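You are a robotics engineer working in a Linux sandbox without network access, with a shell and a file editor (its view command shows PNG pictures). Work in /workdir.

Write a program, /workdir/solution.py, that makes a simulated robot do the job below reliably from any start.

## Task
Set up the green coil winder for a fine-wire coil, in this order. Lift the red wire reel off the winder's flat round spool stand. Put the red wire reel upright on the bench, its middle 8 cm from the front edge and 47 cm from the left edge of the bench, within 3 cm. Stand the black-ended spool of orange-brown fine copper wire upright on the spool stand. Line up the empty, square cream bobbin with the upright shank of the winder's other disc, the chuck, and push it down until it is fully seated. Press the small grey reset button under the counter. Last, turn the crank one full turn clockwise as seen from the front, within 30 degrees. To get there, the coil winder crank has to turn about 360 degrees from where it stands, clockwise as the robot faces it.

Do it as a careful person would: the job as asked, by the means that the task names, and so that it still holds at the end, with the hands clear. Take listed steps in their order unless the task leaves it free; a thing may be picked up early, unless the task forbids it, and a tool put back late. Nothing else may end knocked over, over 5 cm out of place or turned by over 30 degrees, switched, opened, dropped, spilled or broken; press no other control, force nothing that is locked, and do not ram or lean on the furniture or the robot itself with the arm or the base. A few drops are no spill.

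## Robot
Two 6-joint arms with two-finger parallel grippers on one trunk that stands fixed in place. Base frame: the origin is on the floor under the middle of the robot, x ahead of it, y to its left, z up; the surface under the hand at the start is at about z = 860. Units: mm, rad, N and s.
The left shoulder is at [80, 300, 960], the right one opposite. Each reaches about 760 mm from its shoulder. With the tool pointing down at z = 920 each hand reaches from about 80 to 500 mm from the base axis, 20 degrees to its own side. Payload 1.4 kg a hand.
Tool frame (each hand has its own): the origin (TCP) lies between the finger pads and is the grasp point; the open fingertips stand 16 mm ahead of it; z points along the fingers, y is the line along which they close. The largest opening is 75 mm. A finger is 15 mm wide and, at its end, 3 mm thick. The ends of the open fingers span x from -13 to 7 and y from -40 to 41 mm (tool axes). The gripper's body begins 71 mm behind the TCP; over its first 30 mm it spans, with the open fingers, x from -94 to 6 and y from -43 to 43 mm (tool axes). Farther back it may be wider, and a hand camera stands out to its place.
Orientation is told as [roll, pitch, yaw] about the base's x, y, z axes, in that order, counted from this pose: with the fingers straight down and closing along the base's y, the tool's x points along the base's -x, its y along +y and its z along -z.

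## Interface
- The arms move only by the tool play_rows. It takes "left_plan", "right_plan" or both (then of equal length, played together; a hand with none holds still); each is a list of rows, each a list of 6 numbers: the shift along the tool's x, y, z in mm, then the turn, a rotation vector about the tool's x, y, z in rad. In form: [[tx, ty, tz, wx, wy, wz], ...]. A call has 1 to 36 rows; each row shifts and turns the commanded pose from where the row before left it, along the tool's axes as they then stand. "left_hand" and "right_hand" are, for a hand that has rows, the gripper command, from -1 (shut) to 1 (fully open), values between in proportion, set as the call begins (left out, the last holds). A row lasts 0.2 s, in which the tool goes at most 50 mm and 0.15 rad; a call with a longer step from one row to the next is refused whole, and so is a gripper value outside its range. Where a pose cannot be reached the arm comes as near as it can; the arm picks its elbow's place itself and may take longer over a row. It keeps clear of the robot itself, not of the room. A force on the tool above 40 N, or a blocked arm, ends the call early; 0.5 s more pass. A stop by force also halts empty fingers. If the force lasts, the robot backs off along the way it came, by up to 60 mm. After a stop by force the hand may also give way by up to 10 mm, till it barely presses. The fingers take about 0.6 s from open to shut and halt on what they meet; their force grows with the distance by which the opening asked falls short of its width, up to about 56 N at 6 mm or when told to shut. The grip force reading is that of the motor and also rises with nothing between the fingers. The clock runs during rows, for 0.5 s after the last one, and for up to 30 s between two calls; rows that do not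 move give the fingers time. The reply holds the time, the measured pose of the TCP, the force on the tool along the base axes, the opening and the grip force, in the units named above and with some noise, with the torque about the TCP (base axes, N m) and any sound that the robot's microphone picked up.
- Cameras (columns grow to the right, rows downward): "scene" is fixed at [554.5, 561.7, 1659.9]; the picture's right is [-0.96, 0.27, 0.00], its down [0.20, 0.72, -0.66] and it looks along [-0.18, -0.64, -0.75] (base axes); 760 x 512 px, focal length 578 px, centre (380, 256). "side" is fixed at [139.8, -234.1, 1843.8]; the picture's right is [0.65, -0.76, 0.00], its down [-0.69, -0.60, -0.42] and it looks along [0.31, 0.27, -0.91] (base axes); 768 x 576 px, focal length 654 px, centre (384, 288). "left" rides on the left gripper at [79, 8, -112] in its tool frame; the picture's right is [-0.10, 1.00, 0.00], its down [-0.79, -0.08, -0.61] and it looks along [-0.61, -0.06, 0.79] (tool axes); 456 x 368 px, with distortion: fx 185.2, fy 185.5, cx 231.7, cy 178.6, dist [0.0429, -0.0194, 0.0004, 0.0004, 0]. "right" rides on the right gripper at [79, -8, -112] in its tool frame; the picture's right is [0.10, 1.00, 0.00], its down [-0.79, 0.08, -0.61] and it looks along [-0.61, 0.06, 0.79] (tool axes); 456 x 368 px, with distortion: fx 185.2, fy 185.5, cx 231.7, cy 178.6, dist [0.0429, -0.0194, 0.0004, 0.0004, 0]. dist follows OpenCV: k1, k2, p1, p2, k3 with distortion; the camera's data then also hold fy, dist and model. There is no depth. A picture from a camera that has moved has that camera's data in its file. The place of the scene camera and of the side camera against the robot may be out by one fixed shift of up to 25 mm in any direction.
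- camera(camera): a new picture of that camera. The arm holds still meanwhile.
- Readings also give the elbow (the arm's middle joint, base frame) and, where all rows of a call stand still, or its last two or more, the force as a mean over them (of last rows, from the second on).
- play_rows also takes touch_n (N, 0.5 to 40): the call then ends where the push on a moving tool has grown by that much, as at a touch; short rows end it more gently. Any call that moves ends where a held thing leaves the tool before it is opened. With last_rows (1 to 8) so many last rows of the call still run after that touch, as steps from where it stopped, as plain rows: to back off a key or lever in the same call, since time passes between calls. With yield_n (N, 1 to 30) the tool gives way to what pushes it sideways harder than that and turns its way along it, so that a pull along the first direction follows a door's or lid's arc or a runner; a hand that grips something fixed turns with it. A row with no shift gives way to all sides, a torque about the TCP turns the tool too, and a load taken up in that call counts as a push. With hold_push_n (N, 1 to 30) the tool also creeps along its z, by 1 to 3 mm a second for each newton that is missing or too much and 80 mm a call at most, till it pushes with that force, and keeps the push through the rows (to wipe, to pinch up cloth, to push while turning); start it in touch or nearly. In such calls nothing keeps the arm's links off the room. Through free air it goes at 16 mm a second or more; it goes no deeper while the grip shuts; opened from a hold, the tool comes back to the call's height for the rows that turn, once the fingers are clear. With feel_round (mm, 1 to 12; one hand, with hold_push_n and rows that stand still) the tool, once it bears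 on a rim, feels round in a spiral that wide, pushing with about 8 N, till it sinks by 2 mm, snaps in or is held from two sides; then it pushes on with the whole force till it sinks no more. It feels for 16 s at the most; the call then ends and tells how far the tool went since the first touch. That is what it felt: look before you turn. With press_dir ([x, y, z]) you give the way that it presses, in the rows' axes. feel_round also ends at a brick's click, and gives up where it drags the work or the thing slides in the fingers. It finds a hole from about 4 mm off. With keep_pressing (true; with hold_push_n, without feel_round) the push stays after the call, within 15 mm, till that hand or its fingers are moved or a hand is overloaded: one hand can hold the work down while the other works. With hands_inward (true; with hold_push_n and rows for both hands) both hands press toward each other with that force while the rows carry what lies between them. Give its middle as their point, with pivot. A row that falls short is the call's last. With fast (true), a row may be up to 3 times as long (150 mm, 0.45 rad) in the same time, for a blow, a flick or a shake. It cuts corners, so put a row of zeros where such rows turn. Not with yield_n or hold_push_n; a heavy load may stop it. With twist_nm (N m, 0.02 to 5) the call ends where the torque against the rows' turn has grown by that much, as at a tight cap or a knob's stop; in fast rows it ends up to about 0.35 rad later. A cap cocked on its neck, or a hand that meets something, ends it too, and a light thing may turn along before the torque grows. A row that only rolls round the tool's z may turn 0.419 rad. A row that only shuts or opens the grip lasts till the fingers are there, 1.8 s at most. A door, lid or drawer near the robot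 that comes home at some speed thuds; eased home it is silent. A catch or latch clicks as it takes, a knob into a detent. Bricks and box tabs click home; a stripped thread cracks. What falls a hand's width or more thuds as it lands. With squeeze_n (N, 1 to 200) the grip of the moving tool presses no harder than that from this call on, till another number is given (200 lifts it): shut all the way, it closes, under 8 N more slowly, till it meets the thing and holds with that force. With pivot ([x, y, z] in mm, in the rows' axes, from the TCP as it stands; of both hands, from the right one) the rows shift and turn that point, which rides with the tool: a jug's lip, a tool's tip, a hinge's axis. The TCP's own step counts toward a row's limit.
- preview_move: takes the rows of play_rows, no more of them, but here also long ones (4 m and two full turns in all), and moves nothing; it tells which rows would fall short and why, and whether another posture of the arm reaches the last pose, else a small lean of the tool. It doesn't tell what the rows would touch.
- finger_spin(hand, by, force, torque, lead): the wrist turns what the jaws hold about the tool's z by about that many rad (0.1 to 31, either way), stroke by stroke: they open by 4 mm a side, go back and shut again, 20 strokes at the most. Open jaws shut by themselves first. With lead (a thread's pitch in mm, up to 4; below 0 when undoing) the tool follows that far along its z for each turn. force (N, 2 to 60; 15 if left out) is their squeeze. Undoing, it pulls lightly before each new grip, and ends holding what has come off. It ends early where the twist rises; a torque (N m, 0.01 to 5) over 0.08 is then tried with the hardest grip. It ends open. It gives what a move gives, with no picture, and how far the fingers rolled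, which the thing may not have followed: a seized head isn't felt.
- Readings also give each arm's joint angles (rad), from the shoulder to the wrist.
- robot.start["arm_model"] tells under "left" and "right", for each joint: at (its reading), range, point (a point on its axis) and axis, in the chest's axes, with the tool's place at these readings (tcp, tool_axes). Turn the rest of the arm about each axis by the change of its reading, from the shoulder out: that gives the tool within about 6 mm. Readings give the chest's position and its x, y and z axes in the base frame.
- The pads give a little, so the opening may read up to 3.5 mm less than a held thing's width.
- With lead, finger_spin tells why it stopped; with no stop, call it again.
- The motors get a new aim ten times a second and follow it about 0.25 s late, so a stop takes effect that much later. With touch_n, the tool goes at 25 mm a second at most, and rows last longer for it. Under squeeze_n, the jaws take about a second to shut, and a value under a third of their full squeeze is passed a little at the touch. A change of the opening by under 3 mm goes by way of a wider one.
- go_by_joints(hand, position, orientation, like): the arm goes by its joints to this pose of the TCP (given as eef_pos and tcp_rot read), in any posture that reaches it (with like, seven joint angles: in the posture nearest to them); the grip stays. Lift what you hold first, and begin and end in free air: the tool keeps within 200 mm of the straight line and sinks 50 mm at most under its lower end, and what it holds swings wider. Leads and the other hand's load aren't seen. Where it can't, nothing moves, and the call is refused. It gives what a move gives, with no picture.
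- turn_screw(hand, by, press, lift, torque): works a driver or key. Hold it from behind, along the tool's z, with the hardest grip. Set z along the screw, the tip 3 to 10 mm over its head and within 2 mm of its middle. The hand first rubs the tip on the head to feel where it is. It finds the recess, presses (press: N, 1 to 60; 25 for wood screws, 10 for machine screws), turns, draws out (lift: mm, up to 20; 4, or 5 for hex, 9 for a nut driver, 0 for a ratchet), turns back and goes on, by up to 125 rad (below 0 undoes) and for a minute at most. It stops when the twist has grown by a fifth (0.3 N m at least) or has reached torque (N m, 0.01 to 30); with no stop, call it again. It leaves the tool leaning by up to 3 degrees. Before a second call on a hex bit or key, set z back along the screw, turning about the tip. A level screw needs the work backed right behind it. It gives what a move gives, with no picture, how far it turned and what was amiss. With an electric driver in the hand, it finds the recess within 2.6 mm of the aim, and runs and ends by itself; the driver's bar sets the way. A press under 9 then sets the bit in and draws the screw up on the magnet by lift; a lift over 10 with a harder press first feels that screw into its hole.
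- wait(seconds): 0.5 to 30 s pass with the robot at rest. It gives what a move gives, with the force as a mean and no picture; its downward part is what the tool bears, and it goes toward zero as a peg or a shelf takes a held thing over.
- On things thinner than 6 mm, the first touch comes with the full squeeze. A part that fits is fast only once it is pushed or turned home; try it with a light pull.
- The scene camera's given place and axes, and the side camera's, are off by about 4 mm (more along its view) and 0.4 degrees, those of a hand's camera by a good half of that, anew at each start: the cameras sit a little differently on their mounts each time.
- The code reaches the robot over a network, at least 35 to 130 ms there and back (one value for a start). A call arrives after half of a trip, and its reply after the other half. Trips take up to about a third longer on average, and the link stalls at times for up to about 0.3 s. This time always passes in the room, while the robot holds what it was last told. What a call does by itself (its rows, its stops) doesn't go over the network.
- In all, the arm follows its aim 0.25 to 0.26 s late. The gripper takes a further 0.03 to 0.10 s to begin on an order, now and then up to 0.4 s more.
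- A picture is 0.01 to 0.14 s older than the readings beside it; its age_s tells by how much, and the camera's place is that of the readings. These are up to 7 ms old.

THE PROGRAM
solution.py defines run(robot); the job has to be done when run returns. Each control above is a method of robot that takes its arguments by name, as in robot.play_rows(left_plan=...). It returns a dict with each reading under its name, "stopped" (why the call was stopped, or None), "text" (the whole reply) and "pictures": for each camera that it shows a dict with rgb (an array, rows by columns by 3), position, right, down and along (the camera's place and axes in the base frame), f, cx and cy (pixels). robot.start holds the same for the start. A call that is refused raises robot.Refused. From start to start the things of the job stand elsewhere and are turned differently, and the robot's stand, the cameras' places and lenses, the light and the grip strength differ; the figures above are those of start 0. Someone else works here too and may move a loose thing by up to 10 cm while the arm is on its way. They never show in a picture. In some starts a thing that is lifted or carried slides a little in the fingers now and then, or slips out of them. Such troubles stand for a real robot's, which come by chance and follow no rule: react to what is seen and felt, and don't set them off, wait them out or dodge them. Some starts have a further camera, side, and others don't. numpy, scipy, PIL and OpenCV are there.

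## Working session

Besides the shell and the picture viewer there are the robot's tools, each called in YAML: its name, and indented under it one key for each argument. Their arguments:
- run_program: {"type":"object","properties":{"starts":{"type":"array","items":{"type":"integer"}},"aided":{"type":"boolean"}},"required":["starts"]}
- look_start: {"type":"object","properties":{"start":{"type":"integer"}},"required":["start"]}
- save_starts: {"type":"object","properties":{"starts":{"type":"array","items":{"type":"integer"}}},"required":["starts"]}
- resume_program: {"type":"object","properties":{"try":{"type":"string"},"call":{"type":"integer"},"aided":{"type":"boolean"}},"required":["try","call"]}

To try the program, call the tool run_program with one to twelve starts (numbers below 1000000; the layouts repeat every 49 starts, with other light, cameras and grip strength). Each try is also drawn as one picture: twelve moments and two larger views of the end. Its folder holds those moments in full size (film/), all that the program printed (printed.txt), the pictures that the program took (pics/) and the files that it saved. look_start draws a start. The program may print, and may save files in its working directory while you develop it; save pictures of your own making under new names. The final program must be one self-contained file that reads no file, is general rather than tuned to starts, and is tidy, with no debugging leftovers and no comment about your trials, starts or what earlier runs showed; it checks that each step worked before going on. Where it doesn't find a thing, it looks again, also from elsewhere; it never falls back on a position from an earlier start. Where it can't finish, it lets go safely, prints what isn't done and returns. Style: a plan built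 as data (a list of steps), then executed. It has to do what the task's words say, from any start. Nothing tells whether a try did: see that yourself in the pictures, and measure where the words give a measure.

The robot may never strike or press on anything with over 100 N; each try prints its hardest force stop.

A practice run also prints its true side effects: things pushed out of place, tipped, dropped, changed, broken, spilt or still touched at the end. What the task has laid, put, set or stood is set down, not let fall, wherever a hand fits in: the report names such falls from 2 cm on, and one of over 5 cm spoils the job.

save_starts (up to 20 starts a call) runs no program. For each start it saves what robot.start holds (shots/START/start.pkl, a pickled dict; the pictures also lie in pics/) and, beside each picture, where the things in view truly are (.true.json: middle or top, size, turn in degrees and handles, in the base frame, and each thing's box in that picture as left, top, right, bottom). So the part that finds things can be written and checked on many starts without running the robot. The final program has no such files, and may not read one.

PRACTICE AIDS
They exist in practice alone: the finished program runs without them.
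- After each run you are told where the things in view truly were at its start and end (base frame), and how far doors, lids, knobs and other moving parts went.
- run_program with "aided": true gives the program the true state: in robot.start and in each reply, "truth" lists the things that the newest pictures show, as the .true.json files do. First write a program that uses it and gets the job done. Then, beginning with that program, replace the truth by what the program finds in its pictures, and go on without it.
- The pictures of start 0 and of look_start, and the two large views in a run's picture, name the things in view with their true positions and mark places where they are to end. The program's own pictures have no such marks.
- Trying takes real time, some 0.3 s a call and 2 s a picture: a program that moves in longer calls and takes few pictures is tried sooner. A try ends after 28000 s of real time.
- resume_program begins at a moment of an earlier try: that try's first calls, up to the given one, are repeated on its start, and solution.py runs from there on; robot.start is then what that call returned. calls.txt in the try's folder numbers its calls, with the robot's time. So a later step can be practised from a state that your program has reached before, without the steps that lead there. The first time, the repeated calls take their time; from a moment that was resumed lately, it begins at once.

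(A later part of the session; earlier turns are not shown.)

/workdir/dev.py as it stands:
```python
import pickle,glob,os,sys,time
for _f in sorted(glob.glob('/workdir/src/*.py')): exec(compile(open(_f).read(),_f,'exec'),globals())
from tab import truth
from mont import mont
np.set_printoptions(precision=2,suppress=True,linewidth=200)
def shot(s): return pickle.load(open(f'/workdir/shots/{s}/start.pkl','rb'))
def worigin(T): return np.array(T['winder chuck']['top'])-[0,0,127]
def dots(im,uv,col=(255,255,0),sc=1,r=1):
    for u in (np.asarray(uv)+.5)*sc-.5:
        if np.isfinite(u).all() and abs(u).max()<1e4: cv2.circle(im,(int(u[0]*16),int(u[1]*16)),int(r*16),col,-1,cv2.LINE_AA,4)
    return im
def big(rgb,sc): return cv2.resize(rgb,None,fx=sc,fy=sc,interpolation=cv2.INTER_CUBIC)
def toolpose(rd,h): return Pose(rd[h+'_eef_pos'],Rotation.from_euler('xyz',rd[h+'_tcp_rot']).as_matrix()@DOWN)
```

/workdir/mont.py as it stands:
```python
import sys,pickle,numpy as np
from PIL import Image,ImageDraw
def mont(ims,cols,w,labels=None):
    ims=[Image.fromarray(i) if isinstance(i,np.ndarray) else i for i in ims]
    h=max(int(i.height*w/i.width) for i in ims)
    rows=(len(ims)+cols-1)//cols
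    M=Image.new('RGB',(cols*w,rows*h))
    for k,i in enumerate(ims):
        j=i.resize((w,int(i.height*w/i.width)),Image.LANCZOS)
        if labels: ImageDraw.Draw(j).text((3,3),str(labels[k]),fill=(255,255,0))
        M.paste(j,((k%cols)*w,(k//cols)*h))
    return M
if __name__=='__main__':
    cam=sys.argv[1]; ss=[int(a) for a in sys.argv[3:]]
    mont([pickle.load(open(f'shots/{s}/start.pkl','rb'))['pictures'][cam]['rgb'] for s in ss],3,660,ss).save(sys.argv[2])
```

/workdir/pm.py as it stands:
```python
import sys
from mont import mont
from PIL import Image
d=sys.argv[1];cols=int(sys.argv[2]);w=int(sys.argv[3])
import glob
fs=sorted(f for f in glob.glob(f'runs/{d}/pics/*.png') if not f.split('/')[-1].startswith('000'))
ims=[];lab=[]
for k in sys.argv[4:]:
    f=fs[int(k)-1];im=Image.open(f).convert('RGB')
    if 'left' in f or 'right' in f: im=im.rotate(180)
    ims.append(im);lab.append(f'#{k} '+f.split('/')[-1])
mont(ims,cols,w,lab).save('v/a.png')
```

```bash
cd /workdir; awk '/LEG fine/{f=1} f' runs/009_start0/log.txt | cut -c1-180 | sed -n '9,$p'; python - <<'E'
from dev import *
K=pickle.load(open('runs/009_start0/K.pkl','rb'));d=np.array([k[0] for k in K]);t=np.array([k[1] for k in K])
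for j in range(6): print(j,np.polyfit(d[:,j],t[:,j],1),np.corrcoef(d[:,j],t[:,j])[0,1].round(2),np.degrees(d[:,j]).std().round(2))
E
python pm.py 009_start0 3 520 23 24 25 26 27 28
```

```text
  r look#15 aligned True fix [-0.9 -0.  -0.9] [ 0.2 -0.1 -0. ] doubt 1.5
    track fine wire spool sup 0.72 n 213 mid [-151.4   57.9   26.8] yaw 0.0 lean 0.8 moved [ 0.5 -1.7  0.2] TRUE mid [-152.   58.   25.] yaw 95.0 tilt 0
  r go 1 to [-151.4   57.8   38.8   22.5   55.     0. ] miss [ 1.6 -0.1 -0.5] [-0.1  0.   0.1] t96.2 F[ 0.4  1.7 -1.1] w74.2 g0.0 
  r open_to 0 t97.4 F[-2.5 -0.9  0.3] w62.0 g36.9
  r go 3 to [-149.6   56.6   38.1   22.3   54.7   -0.3] miss [ 1.6 -0.9  3.7] [-0.4 -0.1 -0.4] t98.8 F[-0.9 -0.6 -4.5] w62.0 g37.2 
  r go 6 to [-149.6   56.6   70.1   22.3   54.7   -0.3] miss [1.6 0.4 3.8] [-0.1 -0.  -0.2] t100.8 F[ 0.   0.2 -4.5] w62.0 g37.2 
  r go 1 to [-149.6   56.6   70.1   22.3   54.7   -0.3] miss [0.2 0.1 2.9] [-0.3  0.1 -0.2] t101.8 F[ 3.3  3.1 -2.4] w62.0 g36.6 
  r look#16 aligned True fix [-0.6  0.1 -1.3] [-0.   0.1  0. ] doubt 1.4
    track fine wire spool sup 0.66 n 161 mid [-149.7   57.5   60.8] yaw -0.2 lean 2.0 moved [ 1.7 -1.1  0.4] TRUE mid [-150.   55.   59.] yaw 94.0 tilt 1
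  r go 17 to [  19.1 -135.7  191.9    7.5   56.4   -0.4] miss [-3.3 -1.7  5.9] [ 0.1  0.  -0.1] t108.8 F[-6.5 -2.4 -4.4] w62.0 g37.2 
  r look#17 aligned True fix [-2.4  3.4  0.4] [ 0.2 -0.7 -0. ] doubt 1.1
    track fine wire spool sup 0.75 n 169 mid [  14.2 -133.4  187.4] yaw -15.0 lean 1.0 moved [-0.2 -0.   0. ] TRUE mid [  14. -133.  187.] yaw 80.0 tilt 1
  r go 2 to [  19.4 -135.5  187.9    7.5   56.2   -0.6] miss [ 0.3 -1.3  1.6] [-0.1  0.1 -0.2] t111.2 F[-6.7 -2.1 -4.3] w62.0 g36.4 
  r go 1 to [  19.4 -135.5  187.9    7.5   56.2   -0.6] miss [-0.4  1.   2. ] [0.1 0.1 0.2] t112.2 F[ 0.  -0.1 -1.6] w62.0 g37.1 
  r go 1 to [  19.4 -135.5  187.9    7.5   56.2   -0.6] miss [ 0.7 -0.1 -2.6] [-0.1 -0.  -0.1] t113.2 F[3.7 1.1 0.3] w62.0 g37.2 
  r look#18 aligned True fix [-0.1  0.2 -0.8] [-0.  -0.1 -0.1] doubt 0.9
    track fine wire spool sup 0.74 n 168 mid [  20.6 -134.8  173.7] yaw -15.1 lean 0.3 moved [0.1 0.1 0. ] TRUE mid [  20. -135.  174.] yaw 80.0 tilt 0
  r go 1 to [  19.4 -135.6  187.8    7.5   56.2   -0.6] miss [ 0.2 -0.2 -1.7] [-0.1  0.  -0.2] t115.3 F[-3.  -1.2 -4.7] w62.0 g37.2 
  r go 1 to [  19.4 -135.6  187.8    7.5   56.2   -0.6] miss [ 1.1 -0.1  6.1] [ 0.  -0.4 -0.1] t116.3 F[ 2.7  3.2 -1.8] w62.0 g36.9 
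  r go 1 to [  19.4 -135.6  187.8    7.5   56.2   -0.6] miss [-0.9  0.5 -4.2] [0.  0.4 0.1] t117.3 F[-2.9 -0.6 -4. ] w62.0 g36.6 
  r look#19 aligned True fix [-0.4  0.5 -0.6] [-0. -0. -0.] doubt 0.8
    track fine wire spool sup 0.72 n 163 mid [  18.9 -134.   172.2] yaw -14.8 lean 0.4 moved [0.1 0.  0. ] TRUE mid [  18. -134.  172.] yaw 80.0 tilt 0
  r go 1 to [  19.2 -135.6  187.8    7.5   56.2   -0.6] miss [ 1.2 -0.4  4.9] [-0.1 -0.4 -0. ] t119.2 F[ 4.7  1.5 -0.6] w62.0 g36.3 
  r go 1 to [  19.2 -135.6  187.8    7.5   56.2   -0.6] miss [-0.8 -0.3 -7.5] [ 0.3  0.4 -0.1] t120.2 F[ 3.8  1.2 -1.1] w62.0 g36.9 
  r go 1 to [  19.2 -135.6  187.8    7.5   56.2   -0.6] miss [-0.9  1.2  2. ] [-0.1 -0.   0.3] t121.2 F[-5.6 -2.4 -4.5] w62.0 g37.2 
  r go 5 to [  19.2 -135.6  167.8    7.5   56.2   -0.6] miss [ 0.9 -0.7  0.3] [-0.2  0.4 -0. ] t123.0 F[4.8 2.3 0. ] w62.0 g36.6 
  r go 4 to [  19.2 -135.6  158.8    7.5   56.2   -0.6] miss [0.7 2.3 1.5] [-0.1  0.2  0.1] t124.6 F[6.3 2.3 1.4] w62.0 g36.6 
  r go 3 to [  19.2 -135.6  158.8    7.5   56.2   -0.6] miss [3.  0.8 0.2] [-0.  -0.3 -0. ] t126.1 F[3.5 1.9 3.5] w62.0 g36.9 
  r look#20 aligned True fix [ 0.7 -0.2  0.7] [-0.1  0.1  0.2] doubt 0.9
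    track fine wire spool sup 0.79 n 159 mid [  21.3 -134.9  149.4] yaw -14.7 lean 1.7 moved [-1.8 -0.4  0.5] TRUE mid [  22. -135.  149.] yaw 80.0 tilt 0
  r go 1 to [  22.9 -135.   159.7    7.6   56.4   -0.8] miss [0.8 0.6 0.7] [ 0.  -0.2 -0. ] t128.0 F[2.3 0.6 0.9] w62.0 g37.2 
  r open_to 75 t129.0 F[-2.  -0.7 -0.3] w75.0 g0.1
  r go 9 to [ -26.  -140.6  208.1    7.6   56.7   -0.6] miss [ 4.8  2.9 -5.1] [-0.  -0.1  0.3] t131.6 F[4.7 1.9 0.7] w75.0 g0.0 
  r look#21 aligned True fix [ 1.1 -1.  -0.3] [-0.   0.2 -0. ] doubt 1.0
    track fine wire spool sup 0.89 n 198 mid [  25.3 -133.8  149.7] yaw -14.7 lean 0.2 moved [ 2.3  0.4 -0.5] TRUE mid [  23. -134.  149.] yaw 80.0 tilt 0
LEG bobbin left Hold(tilt=np.float64(60.0), short=np.float64(0.0), high=np.float64(0.0)) take -5 leave 0 cost 1.4 to [  0.   0. 127.]
  l open_to 65 t135.5 F[-0.1  0.1 -0.8] w64.9 g0.0
  r go 19 to [-327.8 -367.1  190.1   29.3   45.     0. ] miss [ 6.5 -0.6 -5.7] [-0.1  0.2  0.1] t141.8 F[-0.7  3.2 -2.9] w75.0 g0.1 
  l go 10 to [-147.4  228.3  119.2  -14.5   54.2    0.1] miss [-1.1  0.9 -0.7] [ 0.2  0.4 -0. ] t146.2 F[-2.9  2.2 -1.4] w64.9 g0.1 
  l look#22 aligned True fix [1.7 5.6 2.3] [2.6 0.4 0.3] doubt 3.0
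  l go 6 to [-54.4 187.7  84.7  -5.2  60.    0. ] miss [-0.1  0.9  2. ] [-0.  -0.2 -0.2] t150.2 F[-2.6  1.6  1.1] w64.9 g0.1 
  l look#23 aligned True fix [-0.7  0.5  2.2] [-0.  -0.1  0. ] doubt 1.6
    track bobbin sup 0.80 n 167 mid [ -4.5 183.5  23.5] yaw 85.0 lean 1.3 moved [-1.6  0.3  0.3] TRUE mid [ -4. 181.  22.] yaw -95.0 tilt 0
  l go 4 to [-30.7 185.8  62.5  -5.2  60.    0. ] miss [-1.1  0.9  0.1] [ 0.1 -0.1  0.2] t152.7 F[-4.1  0.1  0.9] w64.9 g0.1 
  l go 5 to [ -4.8 183.5  40.   -5.2  60.    0. ] miss [0.  1.2 0.5] [-0.1  0.   0. ] t154.5 F[-4.   1.3  1.1] w64.9 g0.1 
  l look#24 aligned False fix [-0.7 -0.1  0.2] [-0.   0.   0.1] doubt 2.8
    track bobbin sup 0.65 n 166 mid [ -3.7 186.3  23.6] yaw 85.9 lean 0.8 moved [0.5 3.1 0.2] TRUE mid [ -4. 181.  22.] yaw -95.0 tilt 0
  l go 1 to [ -3.8 186.1  40.1  -5.2  60.    0. ] miss [ 0.8 -0.6  0.4] [-0.1 -0.1  0.1] t156.3 F[-3.9  0.3  1.5] w64.9 g0.1 
  l open_to 0 t158.3 F[-3.1 -0.2  0.9] w49.3 g33.6
  l go 1 to [ -1.  185.5  42.5  -5.3  60.6   0.2] miss [ 0.7 -0.1  0.6] [-0.  -0.2 -0. ] t159.2 F[-3.2 -0.4  0.8] w49.3 g33.5 
  l go 6 to [ -1.  185.5  74.5  -5.3  60.6   0.2] miss [-0.2 -0.1 -3.8] [ 0.2  0.3 -0.1] t161.2 F[ 1.8 -0.2 -1.8] w49.3 g33.5 
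  l go 1 to [ -1.  185.5  74.5  -5.3  60.6   0.2] miss [ 0.7 -0.4 -0.4] [ 0.1  0.1 -0.1] t162.2 F[-1.   0.1 -3.4] w49.3 g33.5 
  l look#25 aligned True fix [-1.1 -0.1 -2. ] [ 0.   0.3 -0.1] doubt 1.8
    track bobbin sup 0.63 n 138 mid [ -4.9 185.2  53.7] yaw 85.1 lean 1.6 moved [-0.  -1.2  0.4] TRUE mid [ -3. 181.  53.] yaw -95.0 tilt 0
  l go 9 to [  2.2  79.5 205.3   7.1  58.6   0.3] miss [-0.1 -3.5  7. ] [-0.1 -0.7 -0.4] t167.9 F[-5.8  3.7 -3.5] w49.3 g34.1 
  l look#26 aligned True fix [-2.2 -3.2  2.7] [-0.1 -0.3 -0.2] doubt 1.3
  l go 6 to [  4.    0.1 209.8  -0.7  58.5   0.4] miss [ 1.4 -2.   3.2] [-0.2 -0.5 -0.1] t172.1 F[1.9 0.5 1.7] w49.3 g33.4 
  l look#27 aligned True fix [-1.2  1.   0.4] [0.3 0.  0.2] doubt 1.0
    track bobbin sup 0.50 n 153 mid [  3.3   0.3 189.2] yaw 92.4 lean 4.5 moved [ 4.5  1.6 -5.8] TRUE mid [  1.  -1. 193.] yaw -90.0 tilt 1
  l go 3 to [  2.7  -0.9 211.6  -3.   54.5  -0.5] miss [-0.6  0.4  3.3] [-0.1 -0.4  0.1] t174.5 F[-0.2  0.2 -0.1] w49.3 g33.6 
  l go 1 to [  2.7  -0.9 211.6  -3.   54.5  -0.5] miss [-0.4  0.3 -3. ] [0.4 0.4 0. ] t175.5 F[-7.3  2.9 -4.6] w49.3 g32.8 
  l go 1 to [  2.7  -0.9 211.6  -3.   54.5  -0.5] miss [1.5 0.5 2.5] [-0.5 -0.2 -0.2] t176.5 F[-3.3  0.7 -2.6] w49.3 g32.8 
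  l look#28 aligned True fix [-1.9 -2.2 -0.4] [ 0.1 -0.  -0.1] doubt 1.0
    track bobbin sup 0.45 n 100 mid [ -1.9  -2.6 195. ] yaw 87.3 lean 4.3 moved [-3.3 -1.   5.5] TRUE mid [ -3.  -3. 194.] yaw -93.0 tilt 6
  l go 3 to [  2.8  -0.2 206.4  -0.6  58.9   0.3] miss [-0.7 -0.  -8.8] [ 0.5  1.2 -0.4] t179.0 F[ 7.1 -3.5  3. ] w49.3 g33.1 
  l go 1 to [  2.8  -0.2 206.4  -0.6  58.9   0.3] miss [1.3 0.  3.5] [-0.4 -0.9  0.2] t180.0 F[ 1.9 -1.  -1. ] w49.3 g33.5 
  l go 1 to [  2.8  -0.2 206.4  -0.6  58.9   0.3] miss [-0.9  0.9  3. ] [ 0.1 -0.3  0.2] t181.0 F[-2.1  1.9 -1.7] w49.3 g33.5 
  l look#29 aligned True fix [0.  1.4 0.9] [0.1 0.  0.2] doubt 1.0
    track bobbin sup 0.49 n 133 mid [  1.6   3.3 186.2] yaw 92.6 lean 4.8 moved [ 4.2  1.3 -5.1] TRUE mid [ -1.   2. 190.] yaw -90.0 tilt 1
  l go 3 to [  2.2  -0.8 211.5  -2.7  54.5  -0.6] miss [ 0.8 -0.9 -1. ] [ 0.3  0.4 -0.2] t183.4 F[-4.1  1.7 -3.1] w49.3 g33.2 
  l go 1 to [  2.2  -0.8 211.5  -2.7  54.5  -0.6] miss [ 0.3  0.7 -9.9] [ 0.5  1.  -0. ] t184.4 F[ 4.6 -4.8  0.8] w49.3 g33.4 
  l go 1 to [  2.2  -0.8 211.5  -2.7  54.5  -0.6] miss [-1.2 -1.1  9.6] [-0.8 -1.2  0.2] t185.4 F[ 6.3 -3.3  2.6] w49.3 g33.0 
  l go 8 to [  2.2  -0.8 181.5  -2.7  54.5  -0.6] miss [ 0.3  0.8 11.4] [-0.7 -1.5  0.2] t187.8 F[-2.1  0.7 -2.8] w49.3 g33.5 
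  l go 4 to [  2.2  -0.8 172.5  -2.7  54.5  -0.6] miss [2.1 0.6 7.4] [-0.5 -1.7  0.3] t189.4 F[ 5.5 -3.8  2.3] w49.3 g33.5 
  l go 1 to [  2.2  -0.8 172.5  -2.7  54.5  -0.6] miss [ 2.1 -0.1  6.1] [-0.4 -1.3  0.1] t190.4 F[-3.4  2.4 -1.2] w49.3 g33.6 
  l look#30 aligned True fix [-0.   0.1  0.6] [-0.1  0.1  0.2] doubt 0.9
    track bobbin sup 0.38 n 75 mid [  1.5  -2.  161. ] yaw 82.8 lean 3.6 moved [-0.1 -1.9  6. ] TRUE mid [  0.  -1. 159.] yaw -92.0 tilt 5
  l go 1 to [  4.3  -0.9 179.2  -2.5  55.7  -1. ] miss [ 0.8 -0.1 -0.3] [-0.1 -0.1  0. ] t192.6 F[ 3.2 -2.   1.7] w49.3 g33.7 
  l open_to 65 t193.6 F[1.5 0.1 0.4] w65.3 g0.2
  l go 9 to [-44.7   1.3 227.6  -2.3  55.8  -1.1] miss [ 0.1 -2.8 -0.9] [-0.1 -0.1 -0.2] t196.2 F[ 9.8 -5.3  5.3] w65.3 g0.0 
  l look#31 aligned True fix [-0.8  0.6 -0.6] [0.1 0.  0.1] doubt 1.1
    track bobbin sup 0.53 n 132 mid [ -8.3   0.5 151.8] yaw 88.6 lean 2.1 moved [-11.2   2.8  -9. ] TRUE mid [ -1.   0. 149.] yaw -91.0 tilt 0
0 [-29.9   0. ] -0.2 0.17
1 [-17.8    0.42] -0.27 0.75
2 [-45.7    0.16] -0.44 0.72
3 [0.64 0.22] 0.01 1.17
4 [-7.78  0.02] -0.27 0.37
5 [-3.13  0.  ] -0.15 0.26
```

View /workdir/v/a.png

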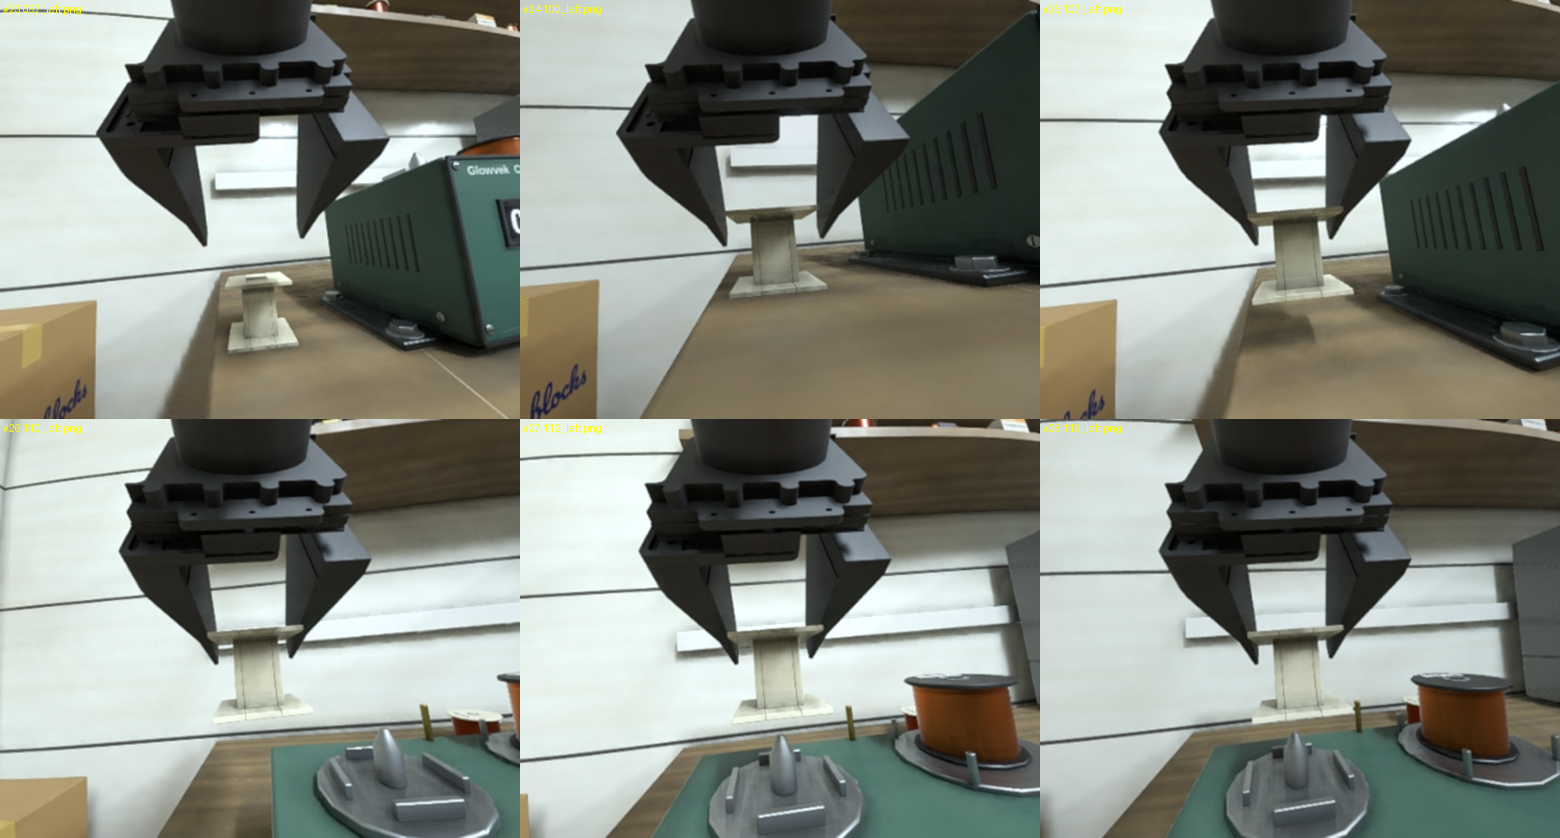

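```bash
cd /workdir && ls && wc -l src/*.py && cat src/a_geom.py src/b_shapes.py
```

```text
build.py
dev.py
e1.py
e2.py
e3.py
e4.py
e5.py
exph.py
fits.pkl
hooks.py
kin.py
mont.py
o0.txt
o1.txt
pics
pm.py
runs
shots
solution.py
src
start0
t1.py
t10.py
t11.py
t12.py
t2.py
t3.py
t4.py
t5.py
t6.py
t7.py
t8.py
t9.py
tab.py
v
vis.py
wp.pkl
  176 src/a_geom.py
  112 src/b_shapes.py
  195 src/c_vision.py
   63 src/d_finding.py
   99 src/e_linkage.py
  130 src/f_arm.py
  187 src/g_room.py
  145 src/h_hands.py
 1107 total
import functools
import itertools
from dataclasses import dataclass, field

import cv2
import numpy as np
from scipy.spatial.transform import Rotation

UP = np.array([0.0, 0.0, 1.0])
DOWN = np.diag([-1.0, 1.0, -1.0])


# ---------------------------------------------------------------- geometry

def unit(v):
    v = np.asarray(v, float)
    return v / np.maximum(np.linalg.norm(v, axis=-1, keepdims=True), 1e-9)


def dot(a, b):
    return (a * b).sum(-1)


def times(matrix, vector):
    return (matrix @ np.asarray(vector, float)[..., None])[..., 0]


def turn(vector):
    return Rotation.from_rotvec(np.reshape(vector, (-1, 3))).as_matrix().reshape(np.shape(vector) + (3,))


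def turn_of(matrix):
    return Rotation.from_matrix(matrix.reshape(-1, 3, 3)).as_rotvec().reshape(matrix.shape[:-1])


def nearest_rotation(matrix):
    u, _, v = np.linalg.svd(matrix)
    return u @ v


class Pose:
    """A place and a turn, or an array of them; poses chain with @ and carry points when called."""

    def __init__(self, p=(0, 0, 0), R=np.eye(3)):
        self.p = np.array(p, float)
        self.R = np.array(np.broadcast_to(R, self.p.shape + (3,)), float)

    def __matmul__(self, other):
        return Pose(self.p + times(self.R, other.p), self.R @ other.R)

    def __call__(self, points):
        origin = self.p if self.p.ndim == 1 else self.p[..., None, :]
        return np.asarray(points, float) @ self.R.swapaxes(-1, -2) + origin

    def __getitem__(self, index):
        return Pose(self.p[index], self.R[index])

    @property
    def inv(self):
        back = self.R.swapaxes(-1, -2)
        return Pose(-times(back, self.p), back)

    def moved(self, shift, spin=(0, 0, 0)):
        """Shifted, and turned about its own origin, along the outer axes."""
        return Pose(self.p + shift, turn(spin) @ self.R)

    def nudged(self, move):
        return self.moved(move[..., :3], move[..., 3:])

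    def gap(self, other):
        """The shift and turn that lead from this pose to the other."""
        return np.concatenate([other.p - self.p, turn_of(other.R @ self.R.swapaxes(-1, -2))], -1)

    @property
    def yaw(self):
        return np.degrees(np.arctan2(self.R[1, 0] - self.R[0, 1], self.R[0, 0] + self.R[1, 1]))

    @property
    def lean(self):
        return np.degrees(np.arccos(np.clip(self.R[2, 2], -1, 1)))


def standing(p, yaw=0.0):
    return Pose(p, turn(UP * np.radians(yaw)))


def aimed(p, heading, tilt, bank=0.0):
    """Tool poses: the fingers tilted forward from straight down, toward a heading (degrees)."""
    values = np.stack(np.broadcast_arrays(*np.moveaxis(p, -1, 0), heading, bank, -np.asarray(tilt)), -1)
    R = Rotation.from_euler("ZXY", values[..., 3:].reshape(-1, 3), degrees=True).as_matrix() @ DOWN
    return Pose(values[..., :3], R.reshape(values.shape[:-1] + (3, 3)))


def aim_of(pose):
    """The place, heading, tilt and bank of a tool pose, as one vector."""
    heading, bank, pitch = Rotation.from_matrix(pose.R @ DOWN).as_euler("ZXY", degrees=True)
    return np.r_[pose.p, heading, -pitch, bank]


def posed(aims):
    return aimed(aims[..., :3], aims[..., 3], aims[..., 4], aims[..., 5])


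class Block:
    """A box between two corners. Its paint names the colour that it shows."""

    def __init__(self, low, high, paint=None):
        self.mid, self.half = np.add(low, high) / 2, np.abs(np.subtract(high, low)) / 2
        self.paint = paint

    def distance(self, points):
        d = np.abs(points - self.mid) - self.half
        return np.linalg.norm(np.maximum(d, 0), axis=-1) + np.minimum(d.max(-1), 0)

    def hit(self, eye, rays):
        rays = np.where(np.abs(rays) < 1e-9, 1e-9, rays)
        a, b = (self.mid - self.half - eye) / rays, (self.mid + self.half - eye) / rays
        enter, leave = np.minimum(a, b).max(-1), np.maximum(a, b).min(-1)
        return np.where((enter < leave) & (enter > 0), enter, np.inf)

    def edges(self, eye, step):
        axes = np.eye(3)
        for k in range(3):
            i, j = (k + 1) % 3, (k + 2) % 3
            along = spaced(self.half[k], step)[:, None] * axes[k]
            for a, b in itertools.product((-1, 1), repeat=2):
                at = self.mid + a * self.half[i] * axes[i] + b * self.half[j] * axes[j]
                if a * (eye - at)[i] > 0 or b * (eye - at)[j] > 0:
                    yield at + along, np.tile(axes[k], (len(along), 1))


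class Drum:
    """A cylinder from its foot along one of the axes."""

    def __init__(self, foot, radius, length, paint=None, axis=2):
        self.axis = np.eye(3)[axis]
        self.across = np.delete(np.eye(3), axis, 0)
        self.mid = np.add(foot, self.axis * length / 2)
        self.radius, self.half, self.paint = radius, abs(length) / 2, paint

    def distance(self, points):
        q = points - self.mid
        a = np.linalg.norm(q @ self.across.T, axis=-1) - self.radius
        b = np.abs(q @ self.axis) - self.half
        return np.hypot(np.maximum(a, 0), np.maximum(b, 0)) + np.minimum(np.maximum(a, b), 0)

    def hit(self, eye, rays):
        o, d = self.across @ (eye - self.mid), rays @ self.across.T
        a, b = np.maximum((d * d).sum(-1), 1e-12), d @ o
        root = np.sqrt(np.maximum(b * b - a * (o @ o - self.radius ** 2), 0))
        rise, level = rays @ self.axis, (eye - self.mid) @ self.axis
        rise = np.where(np.abs(rise) < 1e-9, 1e-9, rise)
        low, high = (-self.half - level) / rise, (self.half - level) / rise
        enter = np.maximum((-b - root) / a, np.minimum(low, high))
        leave = np.minimum((-b + root) / a, np.maximum(low, high))
        return np.where((enter < leave) & (enter > 0), enter, np.inf)

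    def edges(self, eye, step):
        angle = spaced(np.pi, step / self.radius)
        out = np.c_[np.cos(angle), np.sin(angle)] @ self.across
        for end in (-1, 1):
            rim = self.mid + end * self.half * self.axis + self.radius * out
            seen = (((eye - rim) * out).sum(-1) > 0) | (end * (eye - rim) @ self.axis > 0)
            yield rim[seen], np.cross(self.axis, out)[seen]
        o = self.across @ (eye - self.mid)
        if np.linalg.norm(o) > self.radius:
            along = spaced(self.half, step)[:, None] * self.axis
            for side in (-1, 1):
                a = np.arctan2(o[1], o[0]) + side * np.arccos(self.radius / np.linalg.norm(o))
                at = self.mid + self.radius * np.array([np.cos(a), np.sin(a)]) @ self.across
                yield at + along, np.tile(self.axis, (len(along), 1))


def spaced(half, step):
    count = int(2 * half / step)
    return (np.arange(count) + 0.5 - count / 2) * 2 * half / max(count, 1)


class Shape:
    """A thing made of blocks and drums, in its own frame."""

    def __init__(self, *parts):
        self.parts = parts
        self.hues = np.array([HUES.get(part.paint, 0) for part in parts] + [0])

    def distance(self, points):
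        return np.min([part.distance(points) for part in self.parts], axis=0)

    def hit(self, eye, rays):
        """How far each ray goes, and the part that it meets (-1 for none)."""
        far = np.array([part.hit(eye, rays) for part in self.parts])
        return far.min(0), np.where(np.isfinite(far.min(0)), far.argmin(0), -1)

    def outline(self, eye, pixel):
        """Visible edge points, their tangents, and the step in hue across each."""
        step = max(3 * pixel * np.linalg.norm(eye - self.parts[0].mid), 1.5)
        found = [edge for part in self.parts for edge in part.edges(eye, step)]
        points, tangents = (np.concatenate(x) for x in zip(*found))
        rays = unit(points - eye)
        across = 0.3 * pixel * unit(np.cross(rays, tangents))
        depth = np.linalg.norm(points - eye, axis=1)
        seen = self.hit(eye, rays)[0] > depth - 0.3
        (_, before), (_, after) = self.hit(eye, rays - across), self.hit(eye, rays + across)
        hue = np.sign(self.hues[after] - self.hues[before])
        return points[seen], tangents[seen], hue[seen]


# ---------------------------------------------------------------- the things
# The winder's frame has its origin on the bench under the chuck, x away from
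# the robot and z up. A loose thing's origin is the middle of its underside.

HUES = {"green": 1, "red": -1, "orange": -1}
CHUCK = np.array([0.0, 0.0, 127.0])
STAND = np.array([20.0, -135.0, 124.0])
BUTTON = np.array([-86.0, 5.0, 38.0])
CRANK_AXLE = np.array([-130.0, -120.0, 75.0])
CRANK_RADIUS = 50.0

WINDER = Shape(
    Block((-79, -189.5, 6.5), (80.3, 69.3, 119.5), "green"),
    Block((-80.2, -189.8, 6.2), (-79.8, 70, 120.3)),
    Block((-80.3, -185.9, 8), (-80.2, 66.3, 116.3), "green"),
    Block((-80.8, -27.3, 60.3), (-80, 38, 91.4)),
    Block((-86, -3, 33), (-80, 13, 43)),
    Drum((0, 0, 121.2), 42, 5.8),
    Drum((0, 0, 127), 7.3, 15),
    *[Block((s * 28, -15.3, 127), (s * 30.6, 15.3, 134)) for s in (-1, 1)],
    *[Block((-15.3, s * 28, 127), (15.3, s * 30.6, 134)) for s in (-1, 1)],
    Drum((20, -135, 121), 47.4, 3),
    *[Drum((20 + a * 33.3, -135 + b * 33.3, 124), 2.1, 16) for a in (-1, 1) for b in (-1, 1)],
    Drum((71, -70, 120), 2.8, 30),
    Drum((-80, -120, 75), 8.6, -22.6, axis=0),
)


@dataclass(eq=False)
class Thing:
    """A loose thing: two flanges with a core between them, gripped at some depth under its top."""

    name: str
    shape: Shape
    paint: str
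    width: float
    height: float
    depth: float
    weight: float
    square: bool = False


def wound(name, paint, flange, wire, height, depth, weight):
    shape = Shape(Drum((0, 0, 2.5), wire, height - 5, paint),
                  Drum((0, 0, 0), flange, 2.5), Drum((0, 0, height), flange, -2.5))
    return Thing(name, shape, paint, 2 * flange, height, depth, weight)


REEL = wound("red wire reel", "red", 29.7, 25, 35, 9, 2.0)
SPOOL = wound("fine wire spool", "orange", 31.8, 26.8, 50, 13, 4.0)
BOBBIN = Thing("bobbin", Shape(Block((-12.5, -12.5, 2), (12.5, 12.5, 43), "cream"),
                               Block((-25, -25, 0), (25, 25, 2), "cream"),
                               Block((-25, -25, 43), (25, 25, 45), "cream"),
                               Block((-9, -9, -0.05), (9, 9, 45.05))), "cream", 50, 45, 6, 0.2, square=True)


def finger(width, side):
    """The corners of one finger in the tool's frame."""
    corners = np.array([(7, 0, 16), (-9, 0, 15), (7, 3, 15), (-14, 0, 0), (7, 8, -10),
                        (-42, 0, -36), (7, 22, -55), (7, 24, -70), (7, 0, -70), (-42, 0, -70)], float)
    return (corners + [0, width / 2, 0]) * [1, side, 1]


class Wire:
    """An outline given as chains of corners, for what is always seen from one place."""

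    hues = np.zeros(1)

    def __init__(self, *chains):
        pieces = [(np.array(a), np.subtract(b, a)) for chain in chains for a, b in zip(chain, chain[1:])]
        runs = [(a + d / 2 + spaced(np.linalg.norm(d) / 2, 1.5)[:, None] * unit(d), unit(d)) for a, d in pieces]
        self.points = np.concatenate([points for points, _ in runs])
        self.tangents = np.concatenate([np.tile(d, (len(points), 1)) for points, d in runs])

    def outline(self, eye, pixel):
        return self.points, self.tangents, np.zeros(len(self.points))


FINGER_EDGE = [(6.5, 22.9, -50), (6.5, 16.9, -35), (6.5, 10.3, -20), (6.5, 6.3, -8), (6.5, 1.9, 15.5),
               (-2.3, 0, 15), (-19, 0, 0), (-26.5, 0, -14), (-35.5, 0, -26)]
OPEN_FINGERS = Wire(*[[(x, side * (37.5 + y), z) for x, y, z in FINGER_EDGE] for side in (-1, 1)])
```

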